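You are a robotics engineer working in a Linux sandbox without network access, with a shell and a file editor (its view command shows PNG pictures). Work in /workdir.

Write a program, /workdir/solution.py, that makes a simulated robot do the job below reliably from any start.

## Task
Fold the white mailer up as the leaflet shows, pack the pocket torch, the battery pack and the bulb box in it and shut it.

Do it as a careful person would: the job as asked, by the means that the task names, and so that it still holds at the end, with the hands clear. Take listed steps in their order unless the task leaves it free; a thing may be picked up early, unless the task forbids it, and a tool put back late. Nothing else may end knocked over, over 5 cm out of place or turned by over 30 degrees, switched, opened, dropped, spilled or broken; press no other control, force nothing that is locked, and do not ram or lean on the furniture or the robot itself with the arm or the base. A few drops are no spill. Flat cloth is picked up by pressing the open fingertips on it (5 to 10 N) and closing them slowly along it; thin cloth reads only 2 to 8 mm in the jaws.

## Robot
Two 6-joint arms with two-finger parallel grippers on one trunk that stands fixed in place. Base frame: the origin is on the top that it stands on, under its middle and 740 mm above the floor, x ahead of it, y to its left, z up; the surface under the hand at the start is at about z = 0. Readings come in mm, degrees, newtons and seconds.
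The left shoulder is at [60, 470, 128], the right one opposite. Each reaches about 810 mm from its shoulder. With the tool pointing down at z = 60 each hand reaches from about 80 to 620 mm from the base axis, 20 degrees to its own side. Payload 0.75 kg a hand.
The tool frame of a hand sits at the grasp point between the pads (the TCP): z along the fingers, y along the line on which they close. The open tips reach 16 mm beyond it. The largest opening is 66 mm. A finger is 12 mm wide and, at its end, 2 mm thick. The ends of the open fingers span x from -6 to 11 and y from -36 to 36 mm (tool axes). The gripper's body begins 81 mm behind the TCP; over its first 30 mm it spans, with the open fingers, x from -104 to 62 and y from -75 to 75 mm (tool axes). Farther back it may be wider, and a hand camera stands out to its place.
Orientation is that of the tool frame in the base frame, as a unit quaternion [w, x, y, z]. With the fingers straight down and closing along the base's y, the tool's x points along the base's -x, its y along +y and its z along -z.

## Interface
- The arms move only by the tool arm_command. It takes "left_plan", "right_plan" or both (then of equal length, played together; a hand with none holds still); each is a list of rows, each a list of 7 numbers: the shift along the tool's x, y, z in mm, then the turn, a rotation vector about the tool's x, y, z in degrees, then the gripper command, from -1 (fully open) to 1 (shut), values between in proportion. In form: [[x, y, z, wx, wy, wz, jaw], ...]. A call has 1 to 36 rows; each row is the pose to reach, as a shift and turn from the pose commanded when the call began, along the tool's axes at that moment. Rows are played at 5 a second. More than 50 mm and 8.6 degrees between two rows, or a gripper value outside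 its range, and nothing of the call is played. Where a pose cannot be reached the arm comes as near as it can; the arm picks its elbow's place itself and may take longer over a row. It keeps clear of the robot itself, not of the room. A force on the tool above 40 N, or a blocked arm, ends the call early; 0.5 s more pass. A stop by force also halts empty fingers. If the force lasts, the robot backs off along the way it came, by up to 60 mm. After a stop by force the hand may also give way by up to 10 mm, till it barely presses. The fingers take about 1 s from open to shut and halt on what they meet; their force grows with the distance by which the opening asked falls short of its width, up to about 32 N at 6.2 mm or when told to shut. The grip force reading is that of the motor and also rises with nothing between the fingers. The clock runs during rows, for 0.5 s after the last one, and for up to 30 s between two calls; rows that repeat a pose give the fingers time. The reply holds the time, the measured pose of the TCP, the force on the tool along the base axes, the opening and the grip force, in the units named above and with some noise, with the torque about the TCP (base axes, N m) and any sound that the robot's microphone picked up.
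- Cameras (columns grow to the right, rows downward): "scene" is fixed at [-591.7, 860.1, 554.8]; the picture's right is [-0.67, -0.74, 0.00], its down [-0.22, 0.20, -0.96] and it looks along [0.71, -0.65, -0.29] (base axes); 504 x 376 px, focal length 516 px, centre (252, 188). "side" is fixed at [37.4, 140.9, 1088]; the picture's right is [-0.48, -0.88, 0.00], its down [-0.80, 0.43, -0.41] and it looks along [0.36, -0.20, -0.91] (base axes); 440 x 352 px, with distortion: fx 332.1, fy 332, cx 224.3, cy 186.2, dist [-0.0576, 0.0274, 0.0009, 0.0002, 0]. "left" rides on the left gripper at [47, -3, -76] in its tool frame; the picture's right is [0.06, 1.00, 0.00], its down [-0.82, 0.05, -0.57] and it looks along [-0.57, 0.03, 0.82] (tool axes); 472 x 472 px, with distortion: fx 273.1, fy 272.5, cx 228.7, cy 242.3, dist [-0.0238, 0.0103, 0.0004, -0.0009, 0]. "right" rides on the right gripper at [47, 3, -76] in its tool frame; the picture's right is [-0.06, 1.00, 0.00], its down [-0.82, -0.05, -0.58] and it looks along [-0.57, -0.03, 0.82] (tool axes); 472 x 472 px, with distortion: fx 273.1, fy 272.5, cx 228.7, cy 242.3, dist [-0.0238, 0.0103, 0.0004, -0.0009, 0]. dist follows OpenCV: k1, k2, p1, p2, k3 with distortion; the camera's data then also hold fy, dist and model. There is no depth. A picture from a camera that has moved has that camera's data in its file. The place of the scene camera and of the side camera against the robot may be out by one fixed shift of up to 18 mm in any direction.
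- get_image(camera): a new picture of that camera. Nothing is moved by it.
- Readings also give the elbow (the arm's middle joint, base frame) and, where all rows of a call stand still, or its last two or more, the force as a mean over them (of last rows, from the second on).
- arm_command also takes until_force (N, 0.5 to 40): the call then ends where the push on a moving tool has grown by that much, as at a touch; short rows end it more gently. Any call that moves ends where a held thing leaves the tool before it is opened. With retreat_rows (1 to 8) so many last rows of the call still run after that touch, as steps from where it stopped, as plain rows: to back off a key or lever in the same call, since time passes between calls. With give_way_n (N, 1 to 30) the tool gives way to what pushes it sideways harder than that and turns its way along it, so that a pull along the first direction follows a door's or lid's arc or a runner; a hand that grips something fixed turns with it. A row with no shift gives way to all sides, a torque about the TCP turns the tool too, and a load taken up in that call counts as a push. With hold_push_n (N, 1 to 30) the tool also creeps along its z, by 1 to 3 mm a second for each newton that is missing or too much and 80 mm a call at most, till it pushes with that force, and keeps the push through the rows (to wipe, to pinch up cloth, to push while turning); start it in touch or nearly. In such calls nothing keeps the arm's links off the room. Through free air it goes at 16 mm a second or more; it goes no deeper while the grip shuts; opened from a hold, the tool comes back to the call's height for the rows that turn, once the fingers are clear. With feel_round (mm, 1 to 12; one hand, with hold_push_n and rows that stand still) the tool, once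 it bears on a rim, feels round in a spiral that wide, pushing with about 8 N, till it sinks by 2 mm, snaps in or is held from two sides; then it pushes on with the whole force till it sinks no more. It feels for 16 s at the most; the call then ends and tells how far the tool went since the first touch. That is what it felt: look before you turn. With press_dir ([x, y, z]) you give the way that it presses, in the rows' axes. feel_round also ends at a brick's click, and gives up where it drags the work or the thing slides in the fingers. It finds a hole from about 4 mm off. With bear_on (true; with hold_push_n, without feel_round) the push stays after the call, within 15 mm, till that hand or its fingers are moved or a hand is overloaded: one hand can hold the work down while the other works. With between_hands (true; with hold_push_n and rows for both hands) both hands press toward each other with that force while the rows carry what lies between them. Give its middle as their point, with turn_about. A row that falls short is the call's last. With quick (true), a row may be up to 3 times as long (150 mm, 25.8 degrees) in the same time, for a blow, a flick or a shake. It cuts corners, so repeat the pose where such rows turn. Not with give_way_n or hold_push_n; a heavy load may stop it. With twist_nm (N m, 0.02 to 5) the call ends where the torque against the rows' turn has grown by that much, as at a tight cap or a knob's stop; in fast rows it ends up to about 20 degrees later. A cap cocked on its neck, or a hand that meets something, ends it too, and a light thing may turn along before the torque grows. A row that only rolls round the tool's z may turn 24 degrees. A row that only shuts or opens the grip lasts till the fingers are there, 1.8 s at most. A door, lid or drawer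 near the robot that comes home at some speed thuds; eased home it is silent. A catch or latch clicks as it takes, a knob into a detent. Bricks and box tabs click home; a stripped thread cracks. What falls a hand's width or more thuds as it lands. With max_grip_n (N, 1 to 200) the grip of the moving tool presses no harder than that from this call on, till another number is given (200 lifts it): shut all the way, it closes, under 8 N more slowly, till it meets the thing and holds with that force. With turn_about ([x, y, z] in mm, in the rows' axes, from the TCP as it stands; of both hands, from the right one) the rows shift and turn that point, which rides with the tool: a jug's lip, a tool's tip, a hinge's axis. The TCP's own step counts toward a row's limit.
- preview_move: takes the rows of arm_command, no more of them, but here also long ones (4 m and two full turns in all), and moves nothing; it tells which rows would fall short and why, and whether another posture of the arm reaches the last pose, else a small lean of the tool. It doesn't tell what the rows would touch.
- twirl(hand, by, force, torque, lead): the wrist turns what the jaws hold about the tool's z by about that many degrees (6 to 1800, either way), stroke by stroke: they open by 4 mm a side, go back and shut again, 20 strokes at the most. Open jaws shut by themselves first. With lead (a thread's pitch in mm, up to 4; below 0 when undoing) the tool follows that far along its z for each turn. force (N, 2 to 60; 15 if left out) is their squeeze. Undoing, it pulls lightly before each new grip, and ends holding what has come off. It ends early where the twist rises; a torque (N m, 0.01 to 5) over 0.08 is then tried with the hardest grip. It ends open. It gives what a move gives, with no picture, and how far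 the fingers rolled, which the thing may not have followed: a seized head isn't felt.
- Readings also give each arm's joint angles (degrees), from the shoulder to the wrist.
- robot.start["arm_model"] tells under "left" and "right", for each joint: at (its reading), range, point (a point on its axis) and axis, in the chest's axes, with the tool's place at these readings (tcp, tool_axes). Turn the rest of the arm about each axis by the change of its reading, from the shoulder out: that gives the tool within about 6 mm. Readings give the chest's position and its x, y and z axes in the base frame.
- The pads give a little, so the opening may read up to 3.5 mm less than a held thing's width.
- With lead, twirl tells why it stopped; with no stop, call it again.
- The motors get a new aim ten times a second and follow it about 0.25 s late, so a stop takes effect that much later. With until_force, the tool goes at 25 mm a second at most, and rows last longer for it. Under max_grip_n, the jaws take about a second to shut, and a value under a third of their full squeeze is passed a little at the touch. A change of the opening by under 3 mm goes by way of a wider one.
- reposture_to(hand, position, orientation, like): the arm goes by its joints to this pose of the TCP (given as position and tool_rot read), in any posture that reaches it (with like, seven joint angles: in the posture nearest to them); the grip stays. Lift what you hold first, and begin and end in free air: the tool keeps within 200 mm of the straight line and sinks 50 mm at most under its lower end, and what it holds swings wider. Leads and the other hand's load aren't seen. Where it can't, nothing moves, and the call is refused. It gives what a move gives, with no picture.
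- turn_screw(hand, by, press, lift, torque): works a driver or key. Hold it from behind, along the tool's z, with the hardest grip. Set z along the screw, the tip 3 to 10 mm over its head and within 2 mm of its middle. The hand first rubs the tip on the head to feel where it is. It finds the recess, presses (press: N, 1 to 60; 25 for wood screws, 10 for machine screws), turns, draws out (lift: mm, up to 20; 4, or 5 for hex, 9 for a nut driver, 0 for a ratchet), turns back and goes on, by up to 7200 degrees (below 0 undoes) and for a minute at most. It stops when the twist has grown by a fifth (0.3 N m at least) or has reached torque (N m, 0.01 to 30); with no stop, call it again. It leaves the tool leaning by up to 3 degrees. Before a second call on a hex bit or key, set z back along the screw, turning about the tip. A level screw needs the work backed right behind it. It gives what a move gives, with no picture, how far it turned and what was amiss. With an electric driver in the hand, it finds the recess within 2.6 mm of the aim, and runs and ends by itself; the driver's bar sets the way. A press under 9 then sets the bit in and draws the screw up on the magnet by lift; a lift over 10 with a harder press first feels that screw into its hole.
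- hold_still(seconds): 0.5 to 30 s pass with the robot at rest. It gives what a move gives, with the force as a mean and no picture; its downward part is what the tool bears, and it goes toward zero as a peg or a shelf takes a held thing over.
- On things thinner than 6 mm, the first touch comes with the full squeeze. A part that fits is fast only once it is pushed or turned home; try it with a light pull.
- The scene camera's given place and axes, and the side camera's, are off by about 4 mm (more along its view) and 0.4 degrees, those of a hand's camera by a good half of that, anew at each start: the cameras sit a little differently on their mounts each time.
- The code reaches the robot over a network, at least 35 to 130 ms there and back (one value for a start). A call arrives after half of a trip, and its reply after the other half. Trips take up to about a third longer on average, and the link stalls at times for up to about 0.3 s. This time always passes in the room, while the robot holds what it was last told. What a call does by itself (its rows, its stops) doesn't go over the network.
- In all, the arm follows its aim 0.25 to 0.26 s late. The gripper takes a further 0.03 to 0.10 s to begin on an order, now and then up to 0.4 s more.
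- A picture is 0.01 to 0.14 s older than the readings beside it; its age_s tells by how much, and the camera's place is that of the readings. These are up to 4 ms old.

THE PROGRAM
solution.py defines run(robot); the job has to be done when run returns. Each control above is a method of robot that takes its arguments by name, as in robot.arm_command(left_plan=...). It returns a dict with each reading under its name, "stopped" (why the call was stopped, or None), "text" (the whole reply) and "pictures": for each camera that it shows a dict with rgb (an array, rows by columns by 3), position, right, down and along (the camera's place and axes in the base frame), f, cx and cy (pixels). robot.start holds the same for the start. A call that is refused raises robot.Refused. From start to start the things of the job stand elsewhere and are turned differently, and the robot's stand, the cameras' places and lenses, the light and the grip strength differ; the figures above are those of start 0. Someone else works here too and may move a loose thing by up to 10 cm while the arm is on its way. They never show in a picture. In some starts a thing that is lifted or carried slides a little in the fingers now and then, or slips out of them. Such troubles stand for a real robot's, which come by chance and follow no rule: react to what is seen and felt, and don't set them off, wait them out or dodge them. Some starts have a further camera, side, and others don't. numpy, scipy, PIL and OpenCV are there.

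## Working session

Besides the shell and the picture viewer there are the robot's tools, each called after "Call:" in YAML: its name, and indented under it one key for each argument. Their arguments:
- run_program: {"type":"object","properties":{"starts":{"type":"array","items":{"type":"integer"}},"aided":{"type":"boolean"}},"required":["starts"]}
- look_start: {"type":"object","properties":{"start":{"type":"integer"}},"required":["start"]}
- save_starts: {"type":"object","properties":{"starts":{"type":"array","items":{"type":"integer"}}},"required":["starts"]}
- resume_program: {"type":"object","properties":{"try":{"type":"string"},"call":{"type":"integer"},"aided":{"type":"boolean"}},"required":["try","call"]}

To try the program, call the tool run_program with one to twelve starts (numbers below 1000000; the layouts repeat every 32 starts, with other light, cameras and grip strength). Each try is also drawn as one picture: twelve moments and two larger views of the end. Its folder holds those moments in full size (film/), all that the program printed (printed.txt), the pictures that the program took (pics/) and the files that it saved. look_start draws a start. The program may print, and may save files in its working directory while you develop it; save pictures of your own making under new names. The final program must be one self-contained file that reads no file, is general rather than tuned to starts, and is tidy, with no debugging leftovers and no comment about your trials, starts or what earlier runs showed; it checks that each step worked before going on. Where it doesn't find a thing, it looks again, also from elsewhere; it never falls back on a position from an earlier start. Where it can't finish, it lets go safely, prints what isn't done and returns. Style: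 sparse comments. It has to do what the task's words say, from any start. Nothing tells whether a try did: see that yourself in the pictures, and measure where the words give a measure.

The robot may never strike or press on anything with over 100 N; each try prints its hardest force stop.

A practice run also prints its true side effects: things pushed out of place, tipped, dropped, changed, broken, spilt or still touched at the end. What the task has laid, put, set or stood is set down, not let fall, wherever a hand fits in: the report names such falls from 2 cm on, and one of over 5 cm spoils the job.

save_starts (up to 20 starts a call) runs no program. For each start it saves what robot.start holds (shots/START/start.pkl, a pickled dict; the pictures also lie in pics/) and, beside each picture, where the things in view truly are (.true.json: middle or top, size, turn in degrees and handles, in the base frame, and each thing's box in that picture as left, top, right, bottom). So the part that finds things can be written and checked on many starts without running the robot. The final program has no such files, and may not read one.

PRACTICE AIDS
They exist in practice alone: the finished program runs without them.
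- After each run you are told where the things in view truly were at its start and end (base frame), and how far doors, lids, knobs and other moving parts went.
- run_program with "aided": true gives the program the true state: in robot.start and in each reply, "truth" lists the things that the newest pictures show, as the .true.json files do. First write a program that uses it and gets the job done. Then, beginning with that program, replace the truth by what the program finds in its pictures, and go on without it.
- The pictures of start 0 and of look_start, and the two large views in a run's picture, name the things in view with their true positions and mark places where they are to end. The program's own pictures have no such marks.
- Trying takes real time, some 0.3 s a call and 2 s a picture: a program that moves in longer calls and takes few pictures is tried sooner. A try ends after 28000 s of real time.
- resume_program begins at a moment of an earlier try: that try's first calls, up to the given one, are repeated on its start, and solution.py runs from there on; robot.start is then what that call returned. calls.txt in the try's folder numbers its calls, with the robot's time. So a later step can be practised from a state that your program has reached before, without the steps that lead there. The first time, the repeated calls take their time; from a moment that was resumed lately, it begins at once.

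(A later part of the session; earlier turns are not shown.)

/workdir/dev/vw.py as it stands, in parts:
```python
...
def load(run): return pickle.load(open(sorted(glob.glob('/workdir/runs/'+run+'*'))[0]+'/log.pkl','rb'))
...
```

```bash
cd /workdir; cat src/d_arm.py; cat mk.sh; cat dev/hx.py; ls runs | tail -12
```

```text
# ---------------------------------------------------------------- arms

JOINTS = [0, 1, 3, 4, 5, 6]
UPPER_ARM, FOREARM, HAND = np.array([59.55, 0, 300]), 300, 199.7
JOINT_DRAG = np.array([.33, .57, .42, .18, .1, .3])      # degrees that a joint trails its command
JOINT_GIVE = np.array([.55, .152, .147, .9, .45, 0])       # degrees a N m
BODY = np.array([[0, -48, -103, 27], [0, 0, -108, 30], [0, 48, -103, 27], [-42, 0, -110, 26], [-78, 0, -108, 27],
                 [48, 0, -82, 15], [0, 0, -155, 35], [0, 0, -200, 40]], float)
WALL = -600
FINGER = np.array([[4, 1, 11, 6], [3, 3, -2, 11], [1, 6, -22, 18], [0, 8, -52, 26]], float)


class Arm:
    """Joint angles are as read; adding offset to them gives the true posture."""

    def __init__(self, start, name):
        model = start['arm_model'][name]
        self.name, self.limits = name, np.array(model['range'])[JOINTS]
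        self.root, self.sense = model['point'][1] + np.round(start['chest position']), np.sign(model['axis'][0][2])
        self.offset, self.bias, self.way = np.zeros((3, 6))
        self.mount = self.given_mount = inv(read_pose(start, name)) @ camera_pose(start['pictures'][name])
        self.tints = View(start['pictures'][name], np.eye(4)).tint + np.array([-.07, .07])
        self.read(start)
        self.want, self.sent, self.opening, self.press, self.drag = self.q, None, 66, 0, 0
        self.holds, self.load, self.lean = None, np.zeros((0, 4)), 0

    def links(self, q):
        A = rot(EZ * self.sense * q[0])
        B, C = A @ rot(EY * q[1]), A @ rot(EY * (q[1] + q[2]))
        D = C @ rot(EZ * self.sense * q[3])
        R = D @ rot(EY * q[4]) @ rot(EZ * self.sense * q[5])
        elbow = self.root + B @ UPPER_ARM
        wrist = elbow + C[:, 2] * FOREARM
        turn_axes = [self.sense * EZ, A[:, 1], A[:, 1], self.sense * C[:, 2], D[:, 1], self.sense * R[:, 2]]
        return pose(R, wrist + R[:, 2] * HAND), elbow, wrist, turn_axes

    def true_pose(self, q):
        return self.links(q + self.offset)[0]

    def postures(self, T):
        """Both wrist postures for a pose, and how much the arm falls short of it."""
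        w = T[:3, 3] - T[:3, 2] * HAND - self.root
        d, u, lean = norm(w), norm(UPPER_ARM), deg(np.arctan2(UPPER_ARM[0], UPPER_ARM[2]))
        turn = deg(np.arctan2(w[1], w[0]))
        bend = deg(np.arccos(np.clip((d * d - u * u - FOREARM ** 2) / (2 * u * FOREARM), -1, 1)))
        lift = deg(np.arccos(w[2] / d) - np.arctan2(FOREARM * sin(bend), u + FOREARM * cos(bend))) - lean
        W = (rot(EZ * turn) @ rot(EY * (lift + bend + lean))).T @ T[:3, :3]
        a, b, c = deg([np.arctan2(W[1, 2], W[0, 2]), np.arccos(np.clip(W[2, 2], -1, 1)), np.arctan2(W[2, 1], -W[2, 0])])
        s = self.sense
        return [np.array([s * turn, lift, bend + lean, wrap(s * a + k), b * cos(k), wrap(s * c + k)])
                for k in (0, 180)], d - u - FOREARM + 8

    def as_read(self, T, near):
        return min(self.postures(T)[0], key=lambda q: np.abs(q - near)[3:].sum())

    def heel(self, q):
        """The bend of the upper arm, which swings backward when the hand comes near."""
        return self.root + UPPER_ARM[2] * np.array([sin(q[1]) * cos(q[0]), self.sense * sin(q[1]) * sin(q[0]), cos(q[1])])

    def room(self, q):
        return min(*(q - self.limits[:, 0]), *(self.limits[:, 1] - q), self.heel(q)[1] - WALL - 62)

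    def solve(self, T, near):
        q = self.as_read(T, near + self.offset) - self.offset
        if self.postures(T)[1] > 0 or self.room(q) < 2:
            raise Trouble(f'the {self.name} hand cannot reach {np.round(T[:3, 3])}')
        return q

    def line(self, poses, q, mm, degrees):
        path, A = [q], self.true_pose(q)
        for B in poses:
            n = int(np.ceil(max(1, *np.divide(gap(A, B), (mm, degrees)))))
            for i in range(n):
                path.append(self.solve(blend(A, B, (i + 1) / n), path[-1]))
            A = B

    def read(self, reply):
        self.q = self.as_read(read_pose(reply, self.name), np.array(reply[self.name + '_joint angles'])[JOINTS])
        self.force = np.array(reply.get(self.name + '_mean force', reply[self.name + '_ft_force']))
        self.width = reply[self.name + '_width']

    @property
    def at(self):
        return self.true_pose(self.q)

    @property
    def goal(self):
        return self.true_pose(self.want)

    def command(self, q):
        """The pose to send so that the soft joints come to rest at q, pressing down and dragging as told."""
        T, elbow, wrist, turn_axes = self.links(q)
        step = (T - self.links(self.want)[0])[:2, 3]
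        self.way, self.want = np.clip(self.way + (q - self.want) * 10, -1, 1), q
        pivots = [self.root, self.root, elbow, elbow, wrist, wrist]
        forces = [(1, .3 * self.root + .7 * elbow, 7.85 * EZ), (2, elbow + (wrist - elbow) / 3, 3.14 * EZ),
                  (3, wrist + (elbow - wrist) / 6, 4.02 * EZ), (4, apply(T, [0, 0, -147]), 1.18 * EZ),
                  (5, apply(T, [-10, 0, -95]), 6.87 * EZ),
                  (5, apply(T, [4, 0, 16]), np.r_[self.drag * step / (norm(step) + .1), -1] * self.press)]
        load = [sum(np.cross(at - pivots[i], f / 1000) @ turn_axes[i] for k, at, f in forces if k >= i) for i in range(6)]
        return self.links(q + JOINT_GIVE * load + self.bias + JOINT_DRAG * self.way)[0]

    def spheres(self, q, fingers=None):
        """The hand and the forearm as spheres, with 'all' of the fingers, their 'roots' or none of them."""
        T, elbow, wrist, _ = self.links(q + self.offset)
        finger = FINGER[{'all': 0, 'roots': 2, None: 4}[fingers]:] + [0, self.opening / 2, 0, 0]
        hand = np.r_[BODY, finger, finger * [1, -1, 1, 1], self.load[:None if fingers == 'all' else 0]]
        arm = [[*(wrist + (elbow - wrist) * t), 32 + 24 * t] for t in np.linspace(.2, 1, 5)] + [[*self.heel(q), 48]]
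        return np.r_[np.c_[apply(T, hand[:, :3]), hand[:, 3]], arm]


class Rig:
    """Moves both arms and keeps them clear of each other and of what stands about."""

    def __init__(self, robot):
        self.robot = robot
        self.arms = self.left, self.right = [Arm(robot.start, name) for name in ('left', 'right')]
        self.M, self.angles, self.doubts, self.clicks, self.failures = np.eye(4), {}, [], 0, 0
        self.dice = np.random.default_rng(0)
        self.fixtures = np.array([[0, 0, z, 48 if z < 100 else 35] for z in range(20, 700, 40)]
                                 + [[*a.root[:2], z, r] for a in self.arms for z, r in ((0, 95), (90, 65))], float)

    def other(self, arm):
        return self.right if arm is self.left else self.left

    def bent(self, name):
        return self.angles.get(name, 0)

    def call(self, name, **args):
        reply = getattr(self.robot, name)(**args)
        if 'left_position' in reply:
            for arm in self.arms:
                arm.read(reply)
        self.clicks += ''.join(re.findall('heard:.*', reply.get('text', ''))).count('click')
        return reply

    def card(self, *changes, but=(), wary=0):
        """Spheres on the raised parts of the mailer, as it is and with each change of its creases."""
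        keep = np.array([name not in but for name in PANELS])[GRID_PANEL]
        P = np.concatenate([folded({**self.angles, **change}, GRID_PANEL[keep], GRID_AT[keep])
                            for change in ({}, *changes, *self.doubts)])
        P = np.unique(np.round(P[P[:, 2] > 8] / 6), axis=0) * 6
        return np.c_[apply(self.M, P), 3 + wary * P[:, 2]]

    def clearance(self, arm, path, around, fingers):
        around, out = np.r_[self.fixtures, around], []
        for q in path:
            S = arm.spheres(q, fingers)
            low = (S[:, 2] - S[:, 3])[:None if fingers == 'all' else len(BODY)]
            out.append(min(distance(S, around), low.min() - 14, (S[:, 1] - S[:, 3]).min() - WALL))
        return np.array(out)

    def choose(self, arm, options, around=None, fingers=None, limit=60, costs=None):
        """Of the options (lists of poses), the number of the easiest one and its path in the joints."""
        mate, ranked = self.other(arm), []
        around = mate.spheres(mate.q, 'all') if around is None else around
        for k, poses in enumerate(options):
            for q in arm.postures(poses[0])[0]:
                try:
                    path = arm.line(poses, q - arm.offset, 25, 8)
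                except Trouble:
                    continue
                cost = (np.abs(path[0] - arm.want).sum() / 60 + max(0, np.abs(np.diff(path, axis=0)).max() - 14)
                        + max(0, 10 - min(map(arm.room, path))) + max(0, 14 - np.abs(path[:, 4]).min()))
                cost += (0 if costs is None else costs[k]) + self.dice.uniform(-3, 3) * self.failures
                ranked.append((cost, k, path))
        best = (limit, None, None)
        for cost, k, path in sorted(ranked, key=lambda r: r[0]):
            if cost < best[0]:
                cost += 1.5 * max(0, 20 - self.clearance(arm, path, around, fingers).min())
                best = min(best, (cost, k, path), key=lambda r: r[0])
        if best[1] is None:
            raise Trouble(f'the {arm.name} hand has no way to work at {np.round(options[0][-1][:3, 3])}')
        self.cost = best[0]
        return best[1:]

    def route(self, arm, q, legs):
        """Postures to pass on the way to q, each leg straight in the joints; legs keeps their shortfalls of room."""
        def lifted(near):
            found = [[]]
            for dz, back in itertools.product((50, 110, 180), (0, 80, -80)):
                T = raised(arm.true_pose(near), dz)
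                T[:2, 3] += back * unit(arm.root[:2] - T[:2, 3])
                try:
                    found.append([arm.solve(T, near)])
                except Trouble:
                    pass
            return found

        def shortfall(a, b):
            key = a.tobytes() + b.tobytes()
            if key not in legs:
                t = np.linspace(0, 1, int(np.abs(b - a).max() / 6) + 8)
                clear = self.clearance(arm, a + (b - a) * t[:, None], around, 'all')
                allowed = np.minimum(20, np.minimum(max(clear[0] - 3, -30) + 200 * t * (clear[0] < 20),
                                                    max(clear[-1] - 3, -30) + 200 * (1 - t) * (clear[-1] < 20)))
                legs[key] = max(0, (allowed - clear).max())
            return legs[key]

        mate = self.other(arm)
        best, around = (np.inf, [q]), np.r_[self.card(wary=.06), mate.spheres(mate.q, 'all')]
        for a, b in sorted(itertools.product(lifted(arm.want), lifted(q)), key=lambda ab: len(ab[0] + ab[1])):
            way = [arm.want, *a, *b, q]
            best = min(best, (sum(map(shortfall, way, way[1:])), way[1:]), key=lambda r: r[0])
            if best[0] == 0:
                break
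        return best[1]

    def jump(self, arm, q):
        """Goes to a posture by the joints, and tells whether the robot found a way."""
        before, T = (arm.want, arm.way), arm.command(q)
        x, y, z, w = Rotation.from_matrix(T[:3, :3]).as_quat().tolist()
        try:
            reply = self.call('reposture_to', hand=arm.name, position=T[:3, 3].tolist(), orientation=[w, x, y, z],
                              like=np.insert(q, 2, 0).tolist())
        except self.robot.Refused as refusal:
            self.note(f'REFUSED {refusal} {before[0]} {q}')
            arm.want, arm.way = before
            return False
        if self.let_slip(arm, reply):
            return self.jump(arm, q)
        arm.sent = T
        self.check(reply)
        return True

    def let_slip(self, arm, reply):
        """Whether the call ended only because a flap that was being pushed slid out of the fingers."""
        return not arm.holds and 'left the tool' in (reply['stopped'] or '')

    def anchor(self, arm):
        """Makes the commanded pose known again, as rows count from it."""
        if arm.sent is None and not self.jump(arm, arm.q):
            arm.sent = arm.links(arm.q)[0]

    def check(self, reply):
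        if reply['stopped'] or 'out of reach' in reply['text'] or 'short by' in reply['text']:
            for arm in self.arms:
                arm.want, arm.sent, arm.press = arm.q, None, 0
            raise Trouble(reply['stopped'] or 'a move fell short')

    def go(self, arm, q, opening=None):
        """Takes the hand through free air to a posture."""
        if opening is not None and opening < arm.opening:
            self.grip(arm, opening)
        legs = {}
        for _ in range(6):
            refused = next((step for step in self.route(arm, q, legs) if not self.jump(arm, step)), None)
            if refused is None:
                break
            legs[arm.want.tobytes() + refused.tobytes()] = 999
        need(refused is None, f'the {arm.name} hand finds no way')
        if opening is not None and opening > arm.opening:
            self.grip(arm, opening)

    def play(self, arm, path, openings=None, **extras):
        """Takes the arm through the postures, with an opening for each."""
        self.anchor(arm)
        rows, done = [(arm.sent, arm.opening)], 1
        for q, arm.opening in zip(path, openings or [arm.opening] * len(path)):
            A, B = rows[-1][0], arm.command(q)
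            n = int(np.ceil(max(1, *np.divide(gap(A, B), (49, 8.4)))))
            rows += [(blend(A, B, (i + 1) / n), arm.opening) for i in range(n)]
        while done < len(rows):
            batch = rows[done:done + 36]
            steps = [(inv(arm.sent) @ T, opening) for T, opening in batch]
            plan = [np.r_[D[:3, 3], rotvec(D[:3, :3]), 1 - w / 33].tolist() for D, w in steps]
            arm.sent = batch[-1][0]
            reply = self.call('arm_command', **{arm.name + '_plan': plan}, **extras)
            if self.let_slip(arm, reply):
                row = re.search(r'row (\d+)', reply['stopped'])
                done += max(1, int(row[1]) - 1) if row else 36
                arm.sent = None
                self.anchor(arm)
            else:
                self.check(reply)
                done += 36
        arm.want = path[-1]

    def move(self, arm, *poses, openings=None, mm=12, degrees=4, rest=0, **extras):
        path, widths = [arm.want], [arm.opening]
        for T, width in zip(poses, openings or widths * len(poses)):
            leg = list(arm.line([T], path[-1], mm, degrees)[1:])
            path, widths = path + leg, widths + list(np.linspace(widths[-1], width, len(leg) + 1)[1:])
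        self.play(arm, path[1:] + path[-1:] * rest, widths[1:] + widths[-1:] * rest, **extras)

    def follow(self, arm, poses, **extras):
        """Takes the hand through the poses, one pose a row."""
        self.play(arm, arm.line(poses, arm.want, 999, 999)[1:], **extras)

    def grip(self, arm, opening, **extras):
        self.play(arm, [arm.want], [opening], **extras)

    def bear(self, arm, force):
        arm.press, arm.drag = force, 0
        self.play(arm, [arm.want])

    def lean_on(self, arm, T, force):
        """Feels for the surface near the pose and presses on it; gives how much higher it lies."""
        for dz in (2.5, 1.2, 0, -1.5):
            self.move(arm, raised(T, dz), mm=6)
            if arm.force[2] > 10:
                break
        higher = min(3, (arm.at - T)[2, 3])
        arm.want = arm.solve(raised(T, higher), arm.want)
        self.bear(arm, force)
        return higher

    def settle(self, arm, tolerance=1.0):
        for _ in range(2):
            if gap(arm.at, arm.goal)[0] < tolerance:
                break
            error = arm.want - arm.q
            big = np.abs(error) > .06
            arm.bias += error * big * np.where(error * arm.way > 0, 1, .5)
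            arm.way = np.where(big, np.sign(error), arm.way)
            self.play(arm, [arm.want] * 2)

    def insist(self, arm, T, most=20):
        """Pushes on till the hand is at the pose in spite of what resists it."""
        more = np.zeros(3)
        for _ in range(2):
            more += (T - arm.at)[:3, 3]
            self.move(arm, pose(None, more * min(1, most / norm(more))) @ T, mm=4, rest=1)

    def picture(self, arm):
        cam = self.call('get_image', camera=arm.name)['pictures'][arm.name]
        q = arm.as_read(camera_pose(cam) @ inv(arm.given_mount), arm.q)
        return View(cam, arm.true_pose(q) @ arm.mount, q, arm.tints)


#!/bin/bash
cat > /workdir/solution.py <<EOF
import sys; sys.path.insert(0,'/workdir/dev'); sys.dont_write_bytecode=True
from $1 import run
EOF
from sol import *
import pickle,glob,time,os
np.set_printoptions(suppress=True,precision=1,linewidth=250)
NM={'front wall':'front','back wall':'back','lid':'lid','tuck flap':'tuck'}
for a,t in (('left','-'),('right','+')):
    NM.update({f'{a} back ear':'back ear'+t,f'{a} front ear':'front ear'+t,f'{a} lid wing':'wing'+t,f'{a} outer wall':'outer'+t,f'{a} wall top':'rim'+t,f'{a} inner wall':'inner'+t})
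def SH(n): return n.replace('back ear','be').replace('front ear','fe').replace('outer','o').replace('inner','i').replace('rim','r').replace('wing','w')
def S(v): return '('+','.join(str(int(round(x))) for x in v)+')'
def out(*a):
    with open('dbg.txt','a') as f: print(*a,file=f)
def truth(r,name='white mailer'):
    t=[t for t in r.get('truth',[]) if t['name']==name]; return t[0] if t else None
def tangles(r): return {NM[t['name'][13:]]:t['now'] for t in r.get('truth',[]) if t['name'][13:] in NM}
def tpose(r,name='white mailer'):
    m=truth(r,name); return planar(*m['centre'][:2],m['yaw']) if m else None
class Dev(Job):
    def __init__(s,robot):
        s.log=[]; s.n=0; s.ta={}; s.shown={}; s.last=None; s.tag=''; s.ti={}; s.clock=0; s.marks=True; super().__init__(robot)
    def call(s,name,**k):
        r=super().call(name,**k); s.n+=1; s.ta.update(tangles(r)); s.clock=r.get('clock',s.clock)
        s.ti.update({t['name']:t for t in r.get('truth',[]) if t['name'] in ITEMS})
        if 'hand' in k: s.last=k['hand']
        for h in ('left','right'):
            if h+'_plan' in k: s.last=h
        s.log.append(dict(n=s.n,name=name,args=k if name!='arm_command' else None,r=r,M=s.M,ang=dict(s.angles),ta=dict(s.ta),tag=s.tag,arms={a.name:dict(q=a.q,want=a.want,off=a.offset,X=a.mount,X0=a.given_mount,T=a.at,width=a.width) for a in s.arms}))
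        t=r.get('text','')
        snd=[l for l in t.split('\n') if any(w in l for w in ('sound','heard','click','thud','short by','out of reach'))]
        if r.get('stopped') or snd: out(f'  {s.n} !!',r.get('stopped') or '',*[l[:150] for l in snd])
        return r
    def note(s,what):
        s.tag=what.strip('#')
        if what.endswith('#'): s.call('get_image',camera=getattr(s,'cam','scene'))
        r=s.log[-1]['r'] if s.log else {}; o=f'{s.n:3d} {s.tag}:'
        if getattr(s,'quiet',None) and what.startswith(s.quiet): return
        for k,v in sorted(s.ta.items()):
            if abs(v-s.shown.get(k,0))>1.5: o+=f' {SH(k)}={v:.0f}'; s.shown[k]=v
        m=truth(r)
        if m and s.M is not None: o+=f" M{S([*apply(inv(s.M),m['centre'])[:2],wrap(m['yaw']-yaw_of(s.M))])}"+(f" t{m['tilt']}" if m['tilt'] else '')
        if s.last and s.M is not None and not what.startswith(('look','work','view','cal')):
            a=getattr(s,s.last); I=inv(s.M); o+=f' {a.name[0]}{S(apply(I@a.at,[4,0,16]))} e{S(I[:3,:3]@(a.at-a.goal)[:3,3])} F{S(I[:3,:3]@a.force)}'
        if what.startswith('item'):
            nm=what[5:]; P=s.items.get(nm); t=s.ti.get(nm)
            o=f'{s.n:3d} {s.tag}: '+('none' if P is None else f'{S(P[:2,3])}'+(f" err{S([*apply(inv(P),t['centre'])[:2],wrap(t['yaw']-yaw_of(P))])}" if t else ''))
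        if what.startswith(('put','down')):
            o+=' '+' '.join(f"{k[:3]}{S([*apply(inv(s.M),t['centre']),wrap(t['yaw']-yaw_of(s.M)),t['tilt']])}" for k,t in s.ti.items())
        if what.startswith('STEP'):
            s.step=[n for n,_ in Job.steps(s)].index(what[5:])
            o+=f' clock {s.clock:.0f}'
            if s.marks and s.n: s.mark(str(s.n))
        out(o)
    def mark(s,name):
        robot,log=s.robot,s.log; s.robot=None; s.log=[]; pickle.dump(s,open(f'mark_{name}.pkl','wb')); s.robot,s.log=robot,log
    def choose(s,arm,options,around=None,fingers=None,limit=60,costs=None):
        s.cost=99
        try: return super().choose(arm,options,around,fingers,limit,costs)
        finally:
            if s.cost>float(os.environ.get('WHY',999)):
                m=s.other(arm); A=np.r_[s.fixtures,m.spheres(m.q,'all') if around is None else around]; I=inv(s.M); rows=[]
                for k,poses in enumerate(options):
                    for q in arm.postures(poses[0])[0]:
                        try: p=arm.line(poses,q-arm.offset,25,8)
                        except Trouble as e: rows.append((999,f'      {k} {e} q{S(q)}')); continue
                        c=s.clearance(arm,p,A,fingers); i=c.argmin(); P=arm.spheres(p[i],fingers); D=cdist(P[:,:3],A[:,:3])-P[:,3:]-A[:,3]; a,b=np.unravel_index(D.argmin(),D.shape)
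                        f=np.abs(np.diff(p,axis=0)).max(); ro=min(map(arm.room,p)); q5=np.abs(p[:,4]).min()
                        rows.append((max(0,f-14)+max(0,10-ro)+max(0,14-q5)+1.5*max(0,20-c.min()),f'      {k} fast {f:.0f} room {ro:.0f} q5 {q5:.0f} clear {c.min():.0f} at {i}/{len(p)} sph{a} {D.min():.0f} vs {S(apply(I,A[b,:3]))} q{S(p[0])}'))
                for r in sorted(rows)[:int(os.environ.get('TOP',3))]: out(r[1])
    def steps(s): return Job.steps(s)[getattr(s,'first',0):getattr(s,'lastt',99)+1]
    def sync(s): s.angles.update(s.ta)
    def save(s):
        for e in s.log:
            if e['name']!='get_image': e['r']={k:v for k,v in e['r'].items() if k!='pictures'}
        pickle.dump(s.log,open('log.pkl','wb'))
def restore(robot,run,name):
    j=pickle.load(open(glob.glob(f'/workdir/runs/{run}*/mark_{name}.pkl')[0],'rb')); j.robot=robot; j.clicks=0
    j.call('hold_still',seconds=.5)
    for a in j.arms: a.sent=None; a.press=getattr(a,'press',0)
    return j
054_start47
055_start72
055_start73
055_start76
055_start79
056_start72
057_start104
057_start105
057_start114
057_start116
057_start117
057_start127
```

```bash
cd /workdir/dev; cat sh.sh lg.py mk7.py sheet.py vw.py; for s in 104 116; do echo == $s; W=170 sh sh.sh 057_start$s 'STEP shutting' 'zzzz' | head -45; done
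```

```text
#!/bin/bash
for r in /workdir/runs/$1*; do echo == $r; sed 's/np.[a-z]*64//g' $r/dbg.txt | sed -n "/${2:-.}/,\$p" | grep -v "${3:-zzz}" | cut -c1-${W:-150}; done
import sys
from vw import *
L=load(sys.argv[1])
for e in L:
    if int(sys.argv[2])<=e['n']<=int(sys.argv[3]) and 'left_position' in e['r']:
        I=inv(e['M']); o=f"{e['n']} {e['name'][:5]} {e['tag'][:12]}"
        for h in ('left','right'):
            if len(sys.argv)>4 and sys.argv[4]!=h[0]: continue
            a=e['arms'][h]; o+=f" | {h[0]}{S(apply(I@a['T'],[4,0,16]))} F{S(I[:3,:3]@e['r'][h+'_ft_force'])} w{a['width']:.0f}"
        P=tpose(e['r']); o+=f" M{S([*(I@P)[:2,3],yaw_of(I@P)])}" if P is not None else ''
        print(o,e['r'].get('clock'))
# mk7.py run:n,run:n cols size  -> overlays of the belief after that picture
import sys
from vw import *
ims=[]
for it in sys.argv[1].split(','):
    run,n=it.split(':'); L=load(run); e=[x for x in L if x['n']==int(n)][0]; nx=[x for x in L if x['n']==e['n']+1][0]
    v=view(e); f=Fit(v,nx['M'],nx['ang']); im,c=marks(v,f); cv2.putText(im,it,(4,30),0,1,(255,0,0),2); ims.append(im); print(it,c,f.matched,round(f.share,2),round(f.bare,2))
show(ims,int(sys.argv[2]),int(sys.argv[3]))
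import sys
from hx import *
cv2.imwrite('/workdir/pics/a.png',np.zeros((8,8,3),np.uint8))
run=sorted(glob.glob('/workdir/runs/'+sys.argv[1]+'*'))[0]; L=pickle.load(open(run+'/log.pkl','rb'))
E=[e for e in L if e['name']=='get_image']
sel=eval('E'+sys.argv[2]) if sys.argv[2][0]=='[' else [e for e in E if str(e['n']) in sys.argv[2].split(',')]
w=int(sys.argv[3]) if len(sys.argv)>3 else 400; nc=int(sys.argv[4]) if len(sys.argv)>4 else 4
ims=[]
for e in sel:
    name=e['args']['camera']; cam=e['r']['pictures'][name]; im=cam['rgb']
    if name in('left','right'): im=im[::-1,::-1]
    elif e['M'] is not None:
        c=apply(inv(camera_pose(cam)),apply(e['M'],[0,20,60])); u=project(cam,c); r=int(cam['f']*float(os.environ.get('R',240))/c[2]); im=cv2.getRectSubPix(np.ascontiguousarray(im),(2*r,2*r),tuple(map(float,u)))
    im=cv2.resize(im,(w,w),interpolation=cv2.INTER_CUBIC); cv2.putText(im,f"{e['n']} {name[:2]} {e['tag']}",(4,16),0,.5,(255,0,0),1); ims.append(im)
while len(ims)%nc: ims.append(ims[0]*0)
cv2.imwrite('/workdir/pics/a.png',np.vstack([np.hstack(ims[i:i+nc]) for i in range(0,len(ims),nc)])[...,::-1])
from hx import *
def load(run): return pickle.load(open(sorted(glob.glob('/workdir/runs/'+run+'*'))[0]+'/log.pkl','rb'))
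def view(e):
    h=e['args']['camera']; cam=e['r']['pictures'][h]; a=e['arms'][h]
    return View(cam,a['T']@a['X'])
def wrist(L): return [e for e in L if e['name']=='get_image' and e['args']['camera'] in('left','right')]
def marks(v,f,z=2):
    i,kind,n,target,clear=v.edges(f.camera,f.angles,3); uv=project(v.cam,apply(inv(f.camera),folded(f.angles,EDGE_PANEL[i],EDGE_AT[i])))
    ok=clear&(np.abs((uv*n).sum(1)-target)<1.6); im=cv2.resize(v.cam['rgb'],None,fx=z,fy=z)
    for p,k,o in zip(uv,kind,ok):
        if o or k: cv2.circle(im,tuple(int(x) for x in (p+.5)*z),1,[(0,0,255),(0,200,0),(0,255,255)][k] if o else [0,(255,0,0),(255,0,255)][k],-1)
    return im[::-1,::-1].copy(),[(int((ok&(kind==k)).sum()),int((kind==k).sum())) for k in range(3)]
def show(ims,nc=2,w=None):
    if w: ims=[cv2.resize(i,(w,w),interpolation=cv2.INTER_AREA) for i in ims]
    while len(ims)%nc: ims.append(ims[0]*0)
    cv2.imwrite('/workdir/pics/a.png',np.vstack([np.hstack(ims[i:i+nc]) for i in range(0,len(ims),nc)])[...,::-1])
== 104
== /workdir/runs/057_start104
596 STEP shutting: M(3,-5,0) t1 r(-79,-54,240) e(-2,-3,-2) F(1,-1,3) clock 965
602 look 202 0.88 0.01 0.02 lid~1 tuck~56: M(4,-3,0)
602 work [ 20  45 180] cost 16: M(4,-3,0)
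608 look 69 0.78 0.00 0.00 : M(1,-3,0)
609 propped: M(1,-7,2) l(-1,59,33) e(-1,1,1) F(5,2,2)
609 work [  0 -90  30] cost 4: M(1,-7,2)
613 look 71 0.74 0.00 0.08 : M(0,-3,0)
614 shut 1 w31.5: M(0,-3,0) r(-1,61,181) e(-1,0,1) F(0,1,2)
615 shut 2 w39.6: lid=3 tuck=76 M(0,-4,0) r(1,53,167) e(1,0,2) F(-2,1,2)
616 shut 3 w43.6: lid=9 tuck=89 M(0,-4,0) r(1,43,156) e(0,-1,5) F(0,1,6)
617 shut 4 w41.5: lid=14 tuck=107 M(0,-4,0) r(2,28,145) e(2,0,9) F(-6,4,3)
618 shut 5 w38.5: back=90 i+=98 tuck=125 M(0,-4,0) r(2,18,132) e(3,0,9) F(-5,3,3)
619 shut 6 w40.8: lid=17 tuck=131 M(2,-9,0) r(3,6,123) e(5,1,10) F(-4,4,2)
621 shut 7 w37.5: lid=15 tuck=143 M(3,-21,0) r(1,0,112) e(5,4,10) F(0,2,5)
622 shut 8 w39.7: lid=10 tuck=134 M(2,-37,1) r(-1,-8,99) e(4,4,7) F(-2,4,4)
623 shut 9 w40.5: lid=14 tuck=131 M(0,-43,2) r(-3,-15,93) e(1,1,6) F(-7,6,0)
625 shut 10 w40.6: lid=20 M(0,-43,2) r(-2,-18,89) e(-1,-1,7) F(-10,8,1)
626 shut 11 w61.9: tuck=99 M(1,-49,2) r(0,-28,83) e(0,-2,10) F(-9,7,3)
627 shut 12 w62.2: lid=16 tuck=94 M(1,-49,2) r(0,-33,84) e(0,-3,15) F(3,-5,7)
628 shut 13 w63.0: lid=11 M(2,-50,2) r(2,-33,88) e(1,-1,27) F(0,-5,14)
629 shut 14 w63.5: lid=5 M(2,-54,-1) r(5,-35,93) e(5,1,37) F(0,-3,18)
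630 shut 15 w63.3: M(2,-54,-1) r(6,-35,94) e(6,1,40) F(-9,3,25)
632 above 26.0: tuck=96 M(3,-55,-1) r(7,-36,93) e(6,1,40) F(-6,2,31)
637 shut done: lid=8 tuck=86 M(6,-57,-6) l(329,-33,170) e(0,0,0) F(-1,1,-2)
641 look 81 0.34 0.00 0.63 : lid=6 tuck=63 M(-61,-33,-27)
643 look 7 0.02 0.49 0.40 : M(-61,-33,-27)
645 look 99 0.54 0.00 0.38 : M(-5,2,-180)
646 TROUBLE the lid does not stay shut: M(-5,2,-180) r(133,-176,246) e(0,-1,0) F(-5,0,3)
649 STEP shutting: M(-5,2,-180) r(134,-176,245) e(1,-1,0) F(-6,0,2) clock 1039
651 look 151 0.66 0.02 0.18 lid~88 tuck~90: M(-5,3,-180)
652 TROUBLE the left hand has no way to work at [406. -41.  46.]: M(-5,3,-180) r(121,70,179) e(0,0,1) F(-5,1,-1)
656 STEP shutting: M(-5,3,-180) r(122,70,179) e(1,0,0) F(-5,1,0) clock 1047
658 look 162 0.67 0.02 0.20 lid~88 tuck~90: M(-5,3,180)
659 TROUBLE the left hand has no way to work at [407. -41.  46.]: M(-5,3,180) r(115,61,185) e(0,0,-1) F(-2,-1,2)
662 STEP shutting: M(-5,3,180) r(167,60,206) e(0,1,2) F(-4,2,0) clock 1053
664 look 161 0.68 0.02 0.20 lid~88 tuck~90: M(-4,3,180)
665 TROUBLE the left hand has no way to work at [407. -41.  46.]: M(-4,3,180) r(116,61,185) e(1,0,-2) F(4,-1,-1)
668 STEP shutting: M(-4,3,180) r(167,59,205) e(0,0,2) F(-5,2,0) clock 1059
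670 look 159 0.66 0.02 0.20 lid~88 tuck~90: M(-4,3,180)
671 TROUBLE the left hand has no way to work at [407. -41.  46.]: M(-4,3,180) r(116,61,185) e(1,-1,-2) F(5,-1,0)
== 116
== /workdir/runs/057_start116
697 STEP shutting: M(-1,2,0) t1 r(-79,-55,242) e(-1,0,0) F(0,1,1) clock 1133
703 look 332 0.80 0.01 0.01 lid~-3 tuck~58: r+=82 M(-1,5,-1)
703 work [ 35  45 180] cost 17: M(-1,5,-1)
709 look 62 0.72 0.00 0.17 : M(2,5,0)
710 propped: M(2,0,2) l(-1,58,32) e(-1,0,0) F(4,2,2)
710 work [  0 -90  30] cost 5: M(2,0,2)
715 look 69 0.74 0.00 0.07 : M(3,1,0)
716 shut 1 w32.0: M(3,1,0) r(0,64,180) e(0,-1,1) F(1,1,2)
717 shut 2 w40.1: lid=4 tuck=72 M(3,1,0) r(1,50,168) e(1,1,3) F(-6,3,-1)
718 shut 3 w43.0: lid=9 tuck=93 M(3,1,0) r(1,40,154) e(1,0,3) F(-1,1,5)
719 shut 4 w41.2: back=86 lid=12 tuck=108 M(3,1,0) r(1,25,145) e(2,0,8) F(-5,3,2)
720 shut 5 w39.8: back=91 tuck=124 M(3,1,0) r(1,14,131) e(3,-1,8) F(-7,4,3)
721 shut 6 w39.7: lid=20 tuck=128 M(3,1,0) r(2,6,123) e(4,2,10) F(-6,4,4)
723 shut 7 w39.9: lid=31 M(3,1,0) r(2,-4,113) e(4,2,12) F(-4,5,3)
724 shut 8 w40.2: lid=42 tuck=130 M(2,1,0) r(0,-11,103) e(3,2,13) F(-4,5,3)
725 shut 9 w40.3: lid=50 M(3,2,0) r(0,-16,94) e(3,0,13) F(-4,5,5)
727 shut 10 w40.3: lid=57 M(3,2,0) r(0,-20,87) e(3,-2,13) F(-6,6,4)
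728 shut 11 w61.7: front=87 lid=60 tuck=111 M(3,5,-1) t2 r(0,-25,79) e(2,2,14) F(-3,3,8)
729 shut 12 w62.1: front=83 lid=66 tuck=102 M(5,2,0) r(2,-29,75) e(4,4,12) F(6,-6,6)
730 shut 13 w61.4: lid=76 tuck=97 M(5,-2,0) t1 r(2,-33,69) e(5,6,9) F(4,-2,4)
731 shut 14 w61.4: lid=84 tuck=94 M(5,-5,1) r(2,-36,67) e(7,6,8) F(7,-5,4)
732 shut 15 w61.8: M(5,-6,1) r(2,-37,67) e(7,6,12) F(0,3,8)
734 above 1.0: M(5,-6,1) r(2,-37,66) e(7,6,11) F(0,1,14)
739 shut done: lid=72 tuck=98 M(4,-7,0) l(334,-37,170) e(-1,0,0) F(-1,1,-3)
743 look 135 0.74 0.00 0.02 : M(0,5,-1)
```

```bash
cd /workdir/dev; python3 - <<'E'
from vw import *
for run,ns in (('057_start104',(600,603,609,614)),('057_start116',(700,704,716)),('057_start105',None),('057_start117',None),('055_start79',None),('055_start76',None),('055_start73',None),('055_start72',None)):
    L=load(run)
    e=[e for e in L if e['tag'].startswith('shut 1 ')][0]
    print(run,e['n'],{k:(round(e['ang'].get(k,0)),round(e['ta'].get(k,0))) for k in ('front','back','lid','tuck','wing+','wing-')})
E
for s in 055_start79 055_start76 057_start117; do W=120 sh sh.sh $s 'STEP shutting' 'zzzz' | head -30; done; R=200 python3 sheet.py 057_start116 '[-8:]' 400 4
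```

```text
057_start104 615 {'front': (87, 87), 'back': (83, 83), 'lid': (1, 3), 'tuck': (56, 76), 'wing+': (94, 93), 'wing-': (95, 94)}
057_start116 717 {'front': (91, 90), 'back': (84, 83), 'lid': (-3, 4), 'tuck': (58, 72), 'wing+': (98, 96), 'wing-': (95, 95)}
057_start105 661 {'front': (90, 90), 'back': (84, 82), 'lid': (-2, 6), 'tuck': (59, 75), 'wing+': (99, 96), 'wing-': (95, 95)}
057_start117 707 {'front': (88, 88), 'back': (85, 83), 'lid': (-2, 6), 'tuck': (57, 69), 'wing+': (96, 95), 'wing-': (94, 94)}
055_start79 653 {'front': (89, 88), 'back': (91, 90), 'lid': (-1, 5), 'tuck': (58, 76), 'wing+': (102, 100), 'wing-': (94, 95)}
055_start76 678 {'front': (90, 89), 'back': (88, 86), 'lid': (0, 5), 'tuck': (59, 72), 'wing+': (104, 100), 'wing-': (91, 93)}
055_start73 583 {'front': (90, 90), 'back': (89, 88), 'lid': (1, 8), 'tuck': (63, 66), 'wing+': (103, 100), 'wing-': (95, 95)}
055_start72 661 {'front': (86, 85), 'back': (87, 91), 'lid': (11, 12), 'tuck': (57, 68), 'wing+': (95, 5), 'wing-': (96, 95)}
== /workdir/runs/055_start79
639 STEP shutting: M(0,4,0) r(-88,-73,144) e(1,0,-1) F(-4,4,0) clock 1001
645 look 234 0.81 0.01 lid~-1 tuck~58: M(1,5,0)
645 work [  0 -90  30] cost 5: M(1,5,0)
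651 look 103 0.91 0.00 : M(-2,7,0)
652 shut 1 w32.0: M(-2,7,0) r(-1,40,180) e(0,0,1) F(1,1,3)
653 shut 2 w40.1: lid=5 tuck=76 M(-2,7,0) r(-1,30,165) e(-1,-1,1) F(1,0,3)
654 shut 3 w43.1: lid=10 tuck=93 M(-2,7,0) r(-1,22,151) e(-1,-1,2) F(0,0,5)
655 shut 4 w41.1: lid=18 tuck=105 M(-1,6,0) r(1,7,139) e(0,-3,6) F(-5,2,2)
656 shut 5 w42.5: lid=25 tuck=115 M(0,5,0) r(1,0,126) e(1,-2,7) F(-6,4,3)
657 shut 6 w41.9: lid=36 M(0,5,0) r(1,-10,117) e(1,-3,9) F(-5,4,3)
659 shut 7 w41.4: lid=47 M(-1,6,0) r(0,-18,105) e(0,-3,10) F(-5,5,3)
660 shut 8 w40.8: lid=58 M(-1,6,0) r(0,-25,93) e(0,-6,9) F(-7,5,4)
661 shut 9 w40.4: lid=66 M(-2,9,0) r(-1,-27,83) e(-1,-7,7) F(-8,6,3)
663 shut 10 w40.8: lid=71 tuck=114 M(-2,12,0) r(-1,-25,76) e(-2,-5,6) F(-7,6,2)
664 shut 11 w62.7: tuck=102 M(0,16,-1) r(3,-28,67) e(1,2,6) F(-11,10,2)
665 shut 12 w62.5: lid=81 tuck=97 M(0,15,-1) r(2,-36,61) e(2,4,1) F(10,-9,1)
666 shut 13 w62.5: lid=86 tuck=93 M(0,14,0) r(0,-41,58) e(2,5,-1) F(9,-8,1)
667 shut 14 w62.4: lid=90 tuck=89 M(0,13,0) r(0,-45,57) e(2,4,0) F(9,-7,0)
668 shut 15 w62.4: M(1,12,0) r(1,-45,56) e(3,4,2) F(1,-3,7)
670 above 1.7: M(1,12,0) r(1,-45,56) e(3,4,2) F(1,0,8)
672 shut done: M(1,12,0) r(0,-45,74) e(1,4,-5) F(0,0,-4)
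676 look 199 0.77 0.01 front~87 back~92 lid~72: M(0,6,1)
677 TROUBLE the lid does not stay shut: M(0,6,1) r(-120,-2,135) e(-2,1,-3) F(-3,2,1)
681 STEP shutting: M(0,6,1) r(-133,-26,184) e(-2,-1,1) F(-8,8,-3) clock 1062
683 look 221 0.74 0.00 lid~79 tuck~84: M(0,6,1)
683 work [ 0 90 45] cost 6: M(0,6,1)
688 look 161 0.68 0.00 : M(0,6,1)
689 shut 1 w61.8: M(0,6,1) r(0,-42,60) e(0,0,-3) F(7,-7,-2)
690 shut 2 w61.8: M(0,6,1) r(-1,-45,56) e(-1,0,-4) F(8,-8,-2)
== /workdir/runs/055_start76
664 STEP shutting: M(3,4,0) r(-88,-68,142) e(-1,0,-2) F(-4,4,0) clock 1050
670 look 211 0.68 0.01 lid~0 tuck~59: lid=1 tuck=57 M(1,4,0)
670 work [  0 -90  30] cost 5: M(1,4,0)
676 look 78 0.61 0.00 : M(0,2,1)
677 shut 1 w32.8: M(0,2,1) r(0,46,179) e(0,1,0) F(0,2,3)
678 shut 2 w40.4: lid=5 tuck=72 M(0,2,1) r(1,37,167) e(1,0,3) F(3,0,4)
679 shut 3 w44.1: lid=8 tuck=92 M(0,3,1) r(0,29,152) e(0,-1,3) F(-3,0,2)
680 shut 4 w39.9: back=90 lid=15 tuck=102 M(0,3,1) r(2,14,143) e(2,-2,9) F(-7,2,3)
681 shut 5 w40.1: lid=20 tuck=115 M(0,3,1) r(2,5,131) e(3,-1,11) F(-4,3,3)
682 shut 6 w40.7: lid=32 M(-2,3,1) r(1,-7,120) e(3,-3,13) F(-4,3,4)
684 shut 7 w40.7: lid=44 M(-3,5,1) r(-1,-16,107) e(2,-6,13) F(-4,3,4)
  685 !! stopped in row 3 (right hand): the held thing left the tool; the commanded pose is now the measured one
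687 shut 8 w40.4: lid=58 tuck=106 M(-4,16,0) r(0,-17,95) e(1,-3,11) F(-5,3,4)
688 shut 9 w38.5: lid=65 tuck=113 M(-3,15,0) r(0,-18,83) e(1,-1,7) F(-7,5,1)
690 shut 10 w42.7: lid=69 tuck=104 M(-3,20,-1) r(0,-20,79) e(1,1,5) F(-7,7,1)
691 shut 11 w62.0: M(-2,15,0) r(2,-28,73) e(3,6,7) F(-11,10,2)
692 shut 12 w62.0: lid=76 tuck=100 M(-1,14,0) r(0,-38,67) e(3,3,3) F(10,-9,2)
693 shut 13 w62.0: lid=81 tuck=98 M(-1,14,0) r(-1,-41,65) e(2,3,3) F(9,-9,2)
694 shut 14 w61.7: lid=87 tuck=92 M(-1,14,0) r(0,-44,61) e(2,2,2) F(8,-7,1)
695 shut 15 w61.8: lid=89 tuck=91 M(-1,14,0) r(0,-44,58) e(2,2,3) F(3,-2,4)
697 above -3.4: lid=91 tuck=88 M(-1,14,0) r(-1,-43,55) e(2,2,0) F(1,-1,7)
699 shut done: M(-2,14,0) r(-2,-43,77) e(1,2,-3) F(-1,0,-4)
703 look 171 0.81 0.00 front~88 back~93 lid~84: M(1,3,0)
== /workdir/runs/057_start117
687 STEP shutting: M(2,-5,0) r(-76,-57,242) e(-1,-1,-2) F(-1,1,1) clock 1101
693 look 332 0.77 0.02 0.01 lid~-2 tuck~57: M(2,-3,0)
693 work [35 55  0] cost 15: M(2,-3,0)
699 look 61 0.77 0.00 0.09 : M(3,2,0)
700 propped: M(2,-5,3) l(-1,59,33) e(-1,1,1) F(5,3,3)
700 work [  0 -90  30] cost 5: M(2,-5,3)
705 look 77 0.80 0.00 0.03 : M(-1,-3,1)
706 shut 1 w32.2: M(-1,-3,1) r(-1,60,182) e(-1,0,2) F(0,1,2)
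707 shut 2 w40.1: lid=6 tuck=69 M(-1,-4,1) r(0,46,171) e(0,0,6) F(0,1,4)
708 shut 3 w43.3: back=86 tuck=92 M(-1,-4,1) r(1,38,155) e(1,0,5) F(1,1,4)
709 shut 4 w39.5: back=88 lid=15 tuck=105 M(-1,-4,1) r(1,22,145) e(1,0,10) F(-5,2,2)
710 shut 5 w42.8: back=91 lid=18 tuck=118 M(0,-4,1) r(1,10,131) e(2,-2,11) F(-5,3,3)
711 shut 6 w39.8: lid=21 tuck=129 M(0,-12,1) r(1,1,123) e(2,-1,13) F(-5,3,2)
713 shut 7 w39.7: lid=33 tuck=131 M(0,-12,1) r(1,-8,111) e(3,-2,13) F(-5,4,4)
714 shut 8 w39.9: lid=42 M(0,-11,1) r(1,-14,101) e(3,-3,14) F(-4,4,3)
715 shut 9 w40.4: lid=49 M(0,-11,1) r(0,-18,93) e(2,-3,15) F(-6,5,5)
717 shut 10 w40.5: lid=55 M(-1,-11,1) r(0,-20,87) e(2,-4,15) F(-4,4,5)
718 shut 11 w62.0: lid=62 tuck=109 M(-1,-5,1) r(1,-25,75) e(2,1,12) F(-7,8,4)
719 shut 12 w62.0: lid=73 tuck=102 M(-1,-5,1) r(1,-31,69) e(3,2,7) F(7,-8,4)
720 shut 13 w62.0: lid=78 tuck=99 M(-1,-5,1) r(1,-33,68) e(3,5,5) F(7,-6,2)
721 shut 14 w61.9: lid=85 tuck=94 M(-1,-8,2) r(2,-38,65) e(5,6,5) F(8,-6,3)
722 shut 15 w61.9: lid=91 tuck=89 M(-1,-8,2) r(1,-38,60) e(4,6,3) F(3,-1,4)
724 above -4.2: M(-1,-8,2) r(1,-38,59) e(4,6,2) F(-2,3,7)
729 shut done: M(-1,-8,2) l(328,-35,171) e(0,0,1) F(-1,0,-4)
733 look 208 0.84 0.00 0.01 : M(1,0,1)
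```

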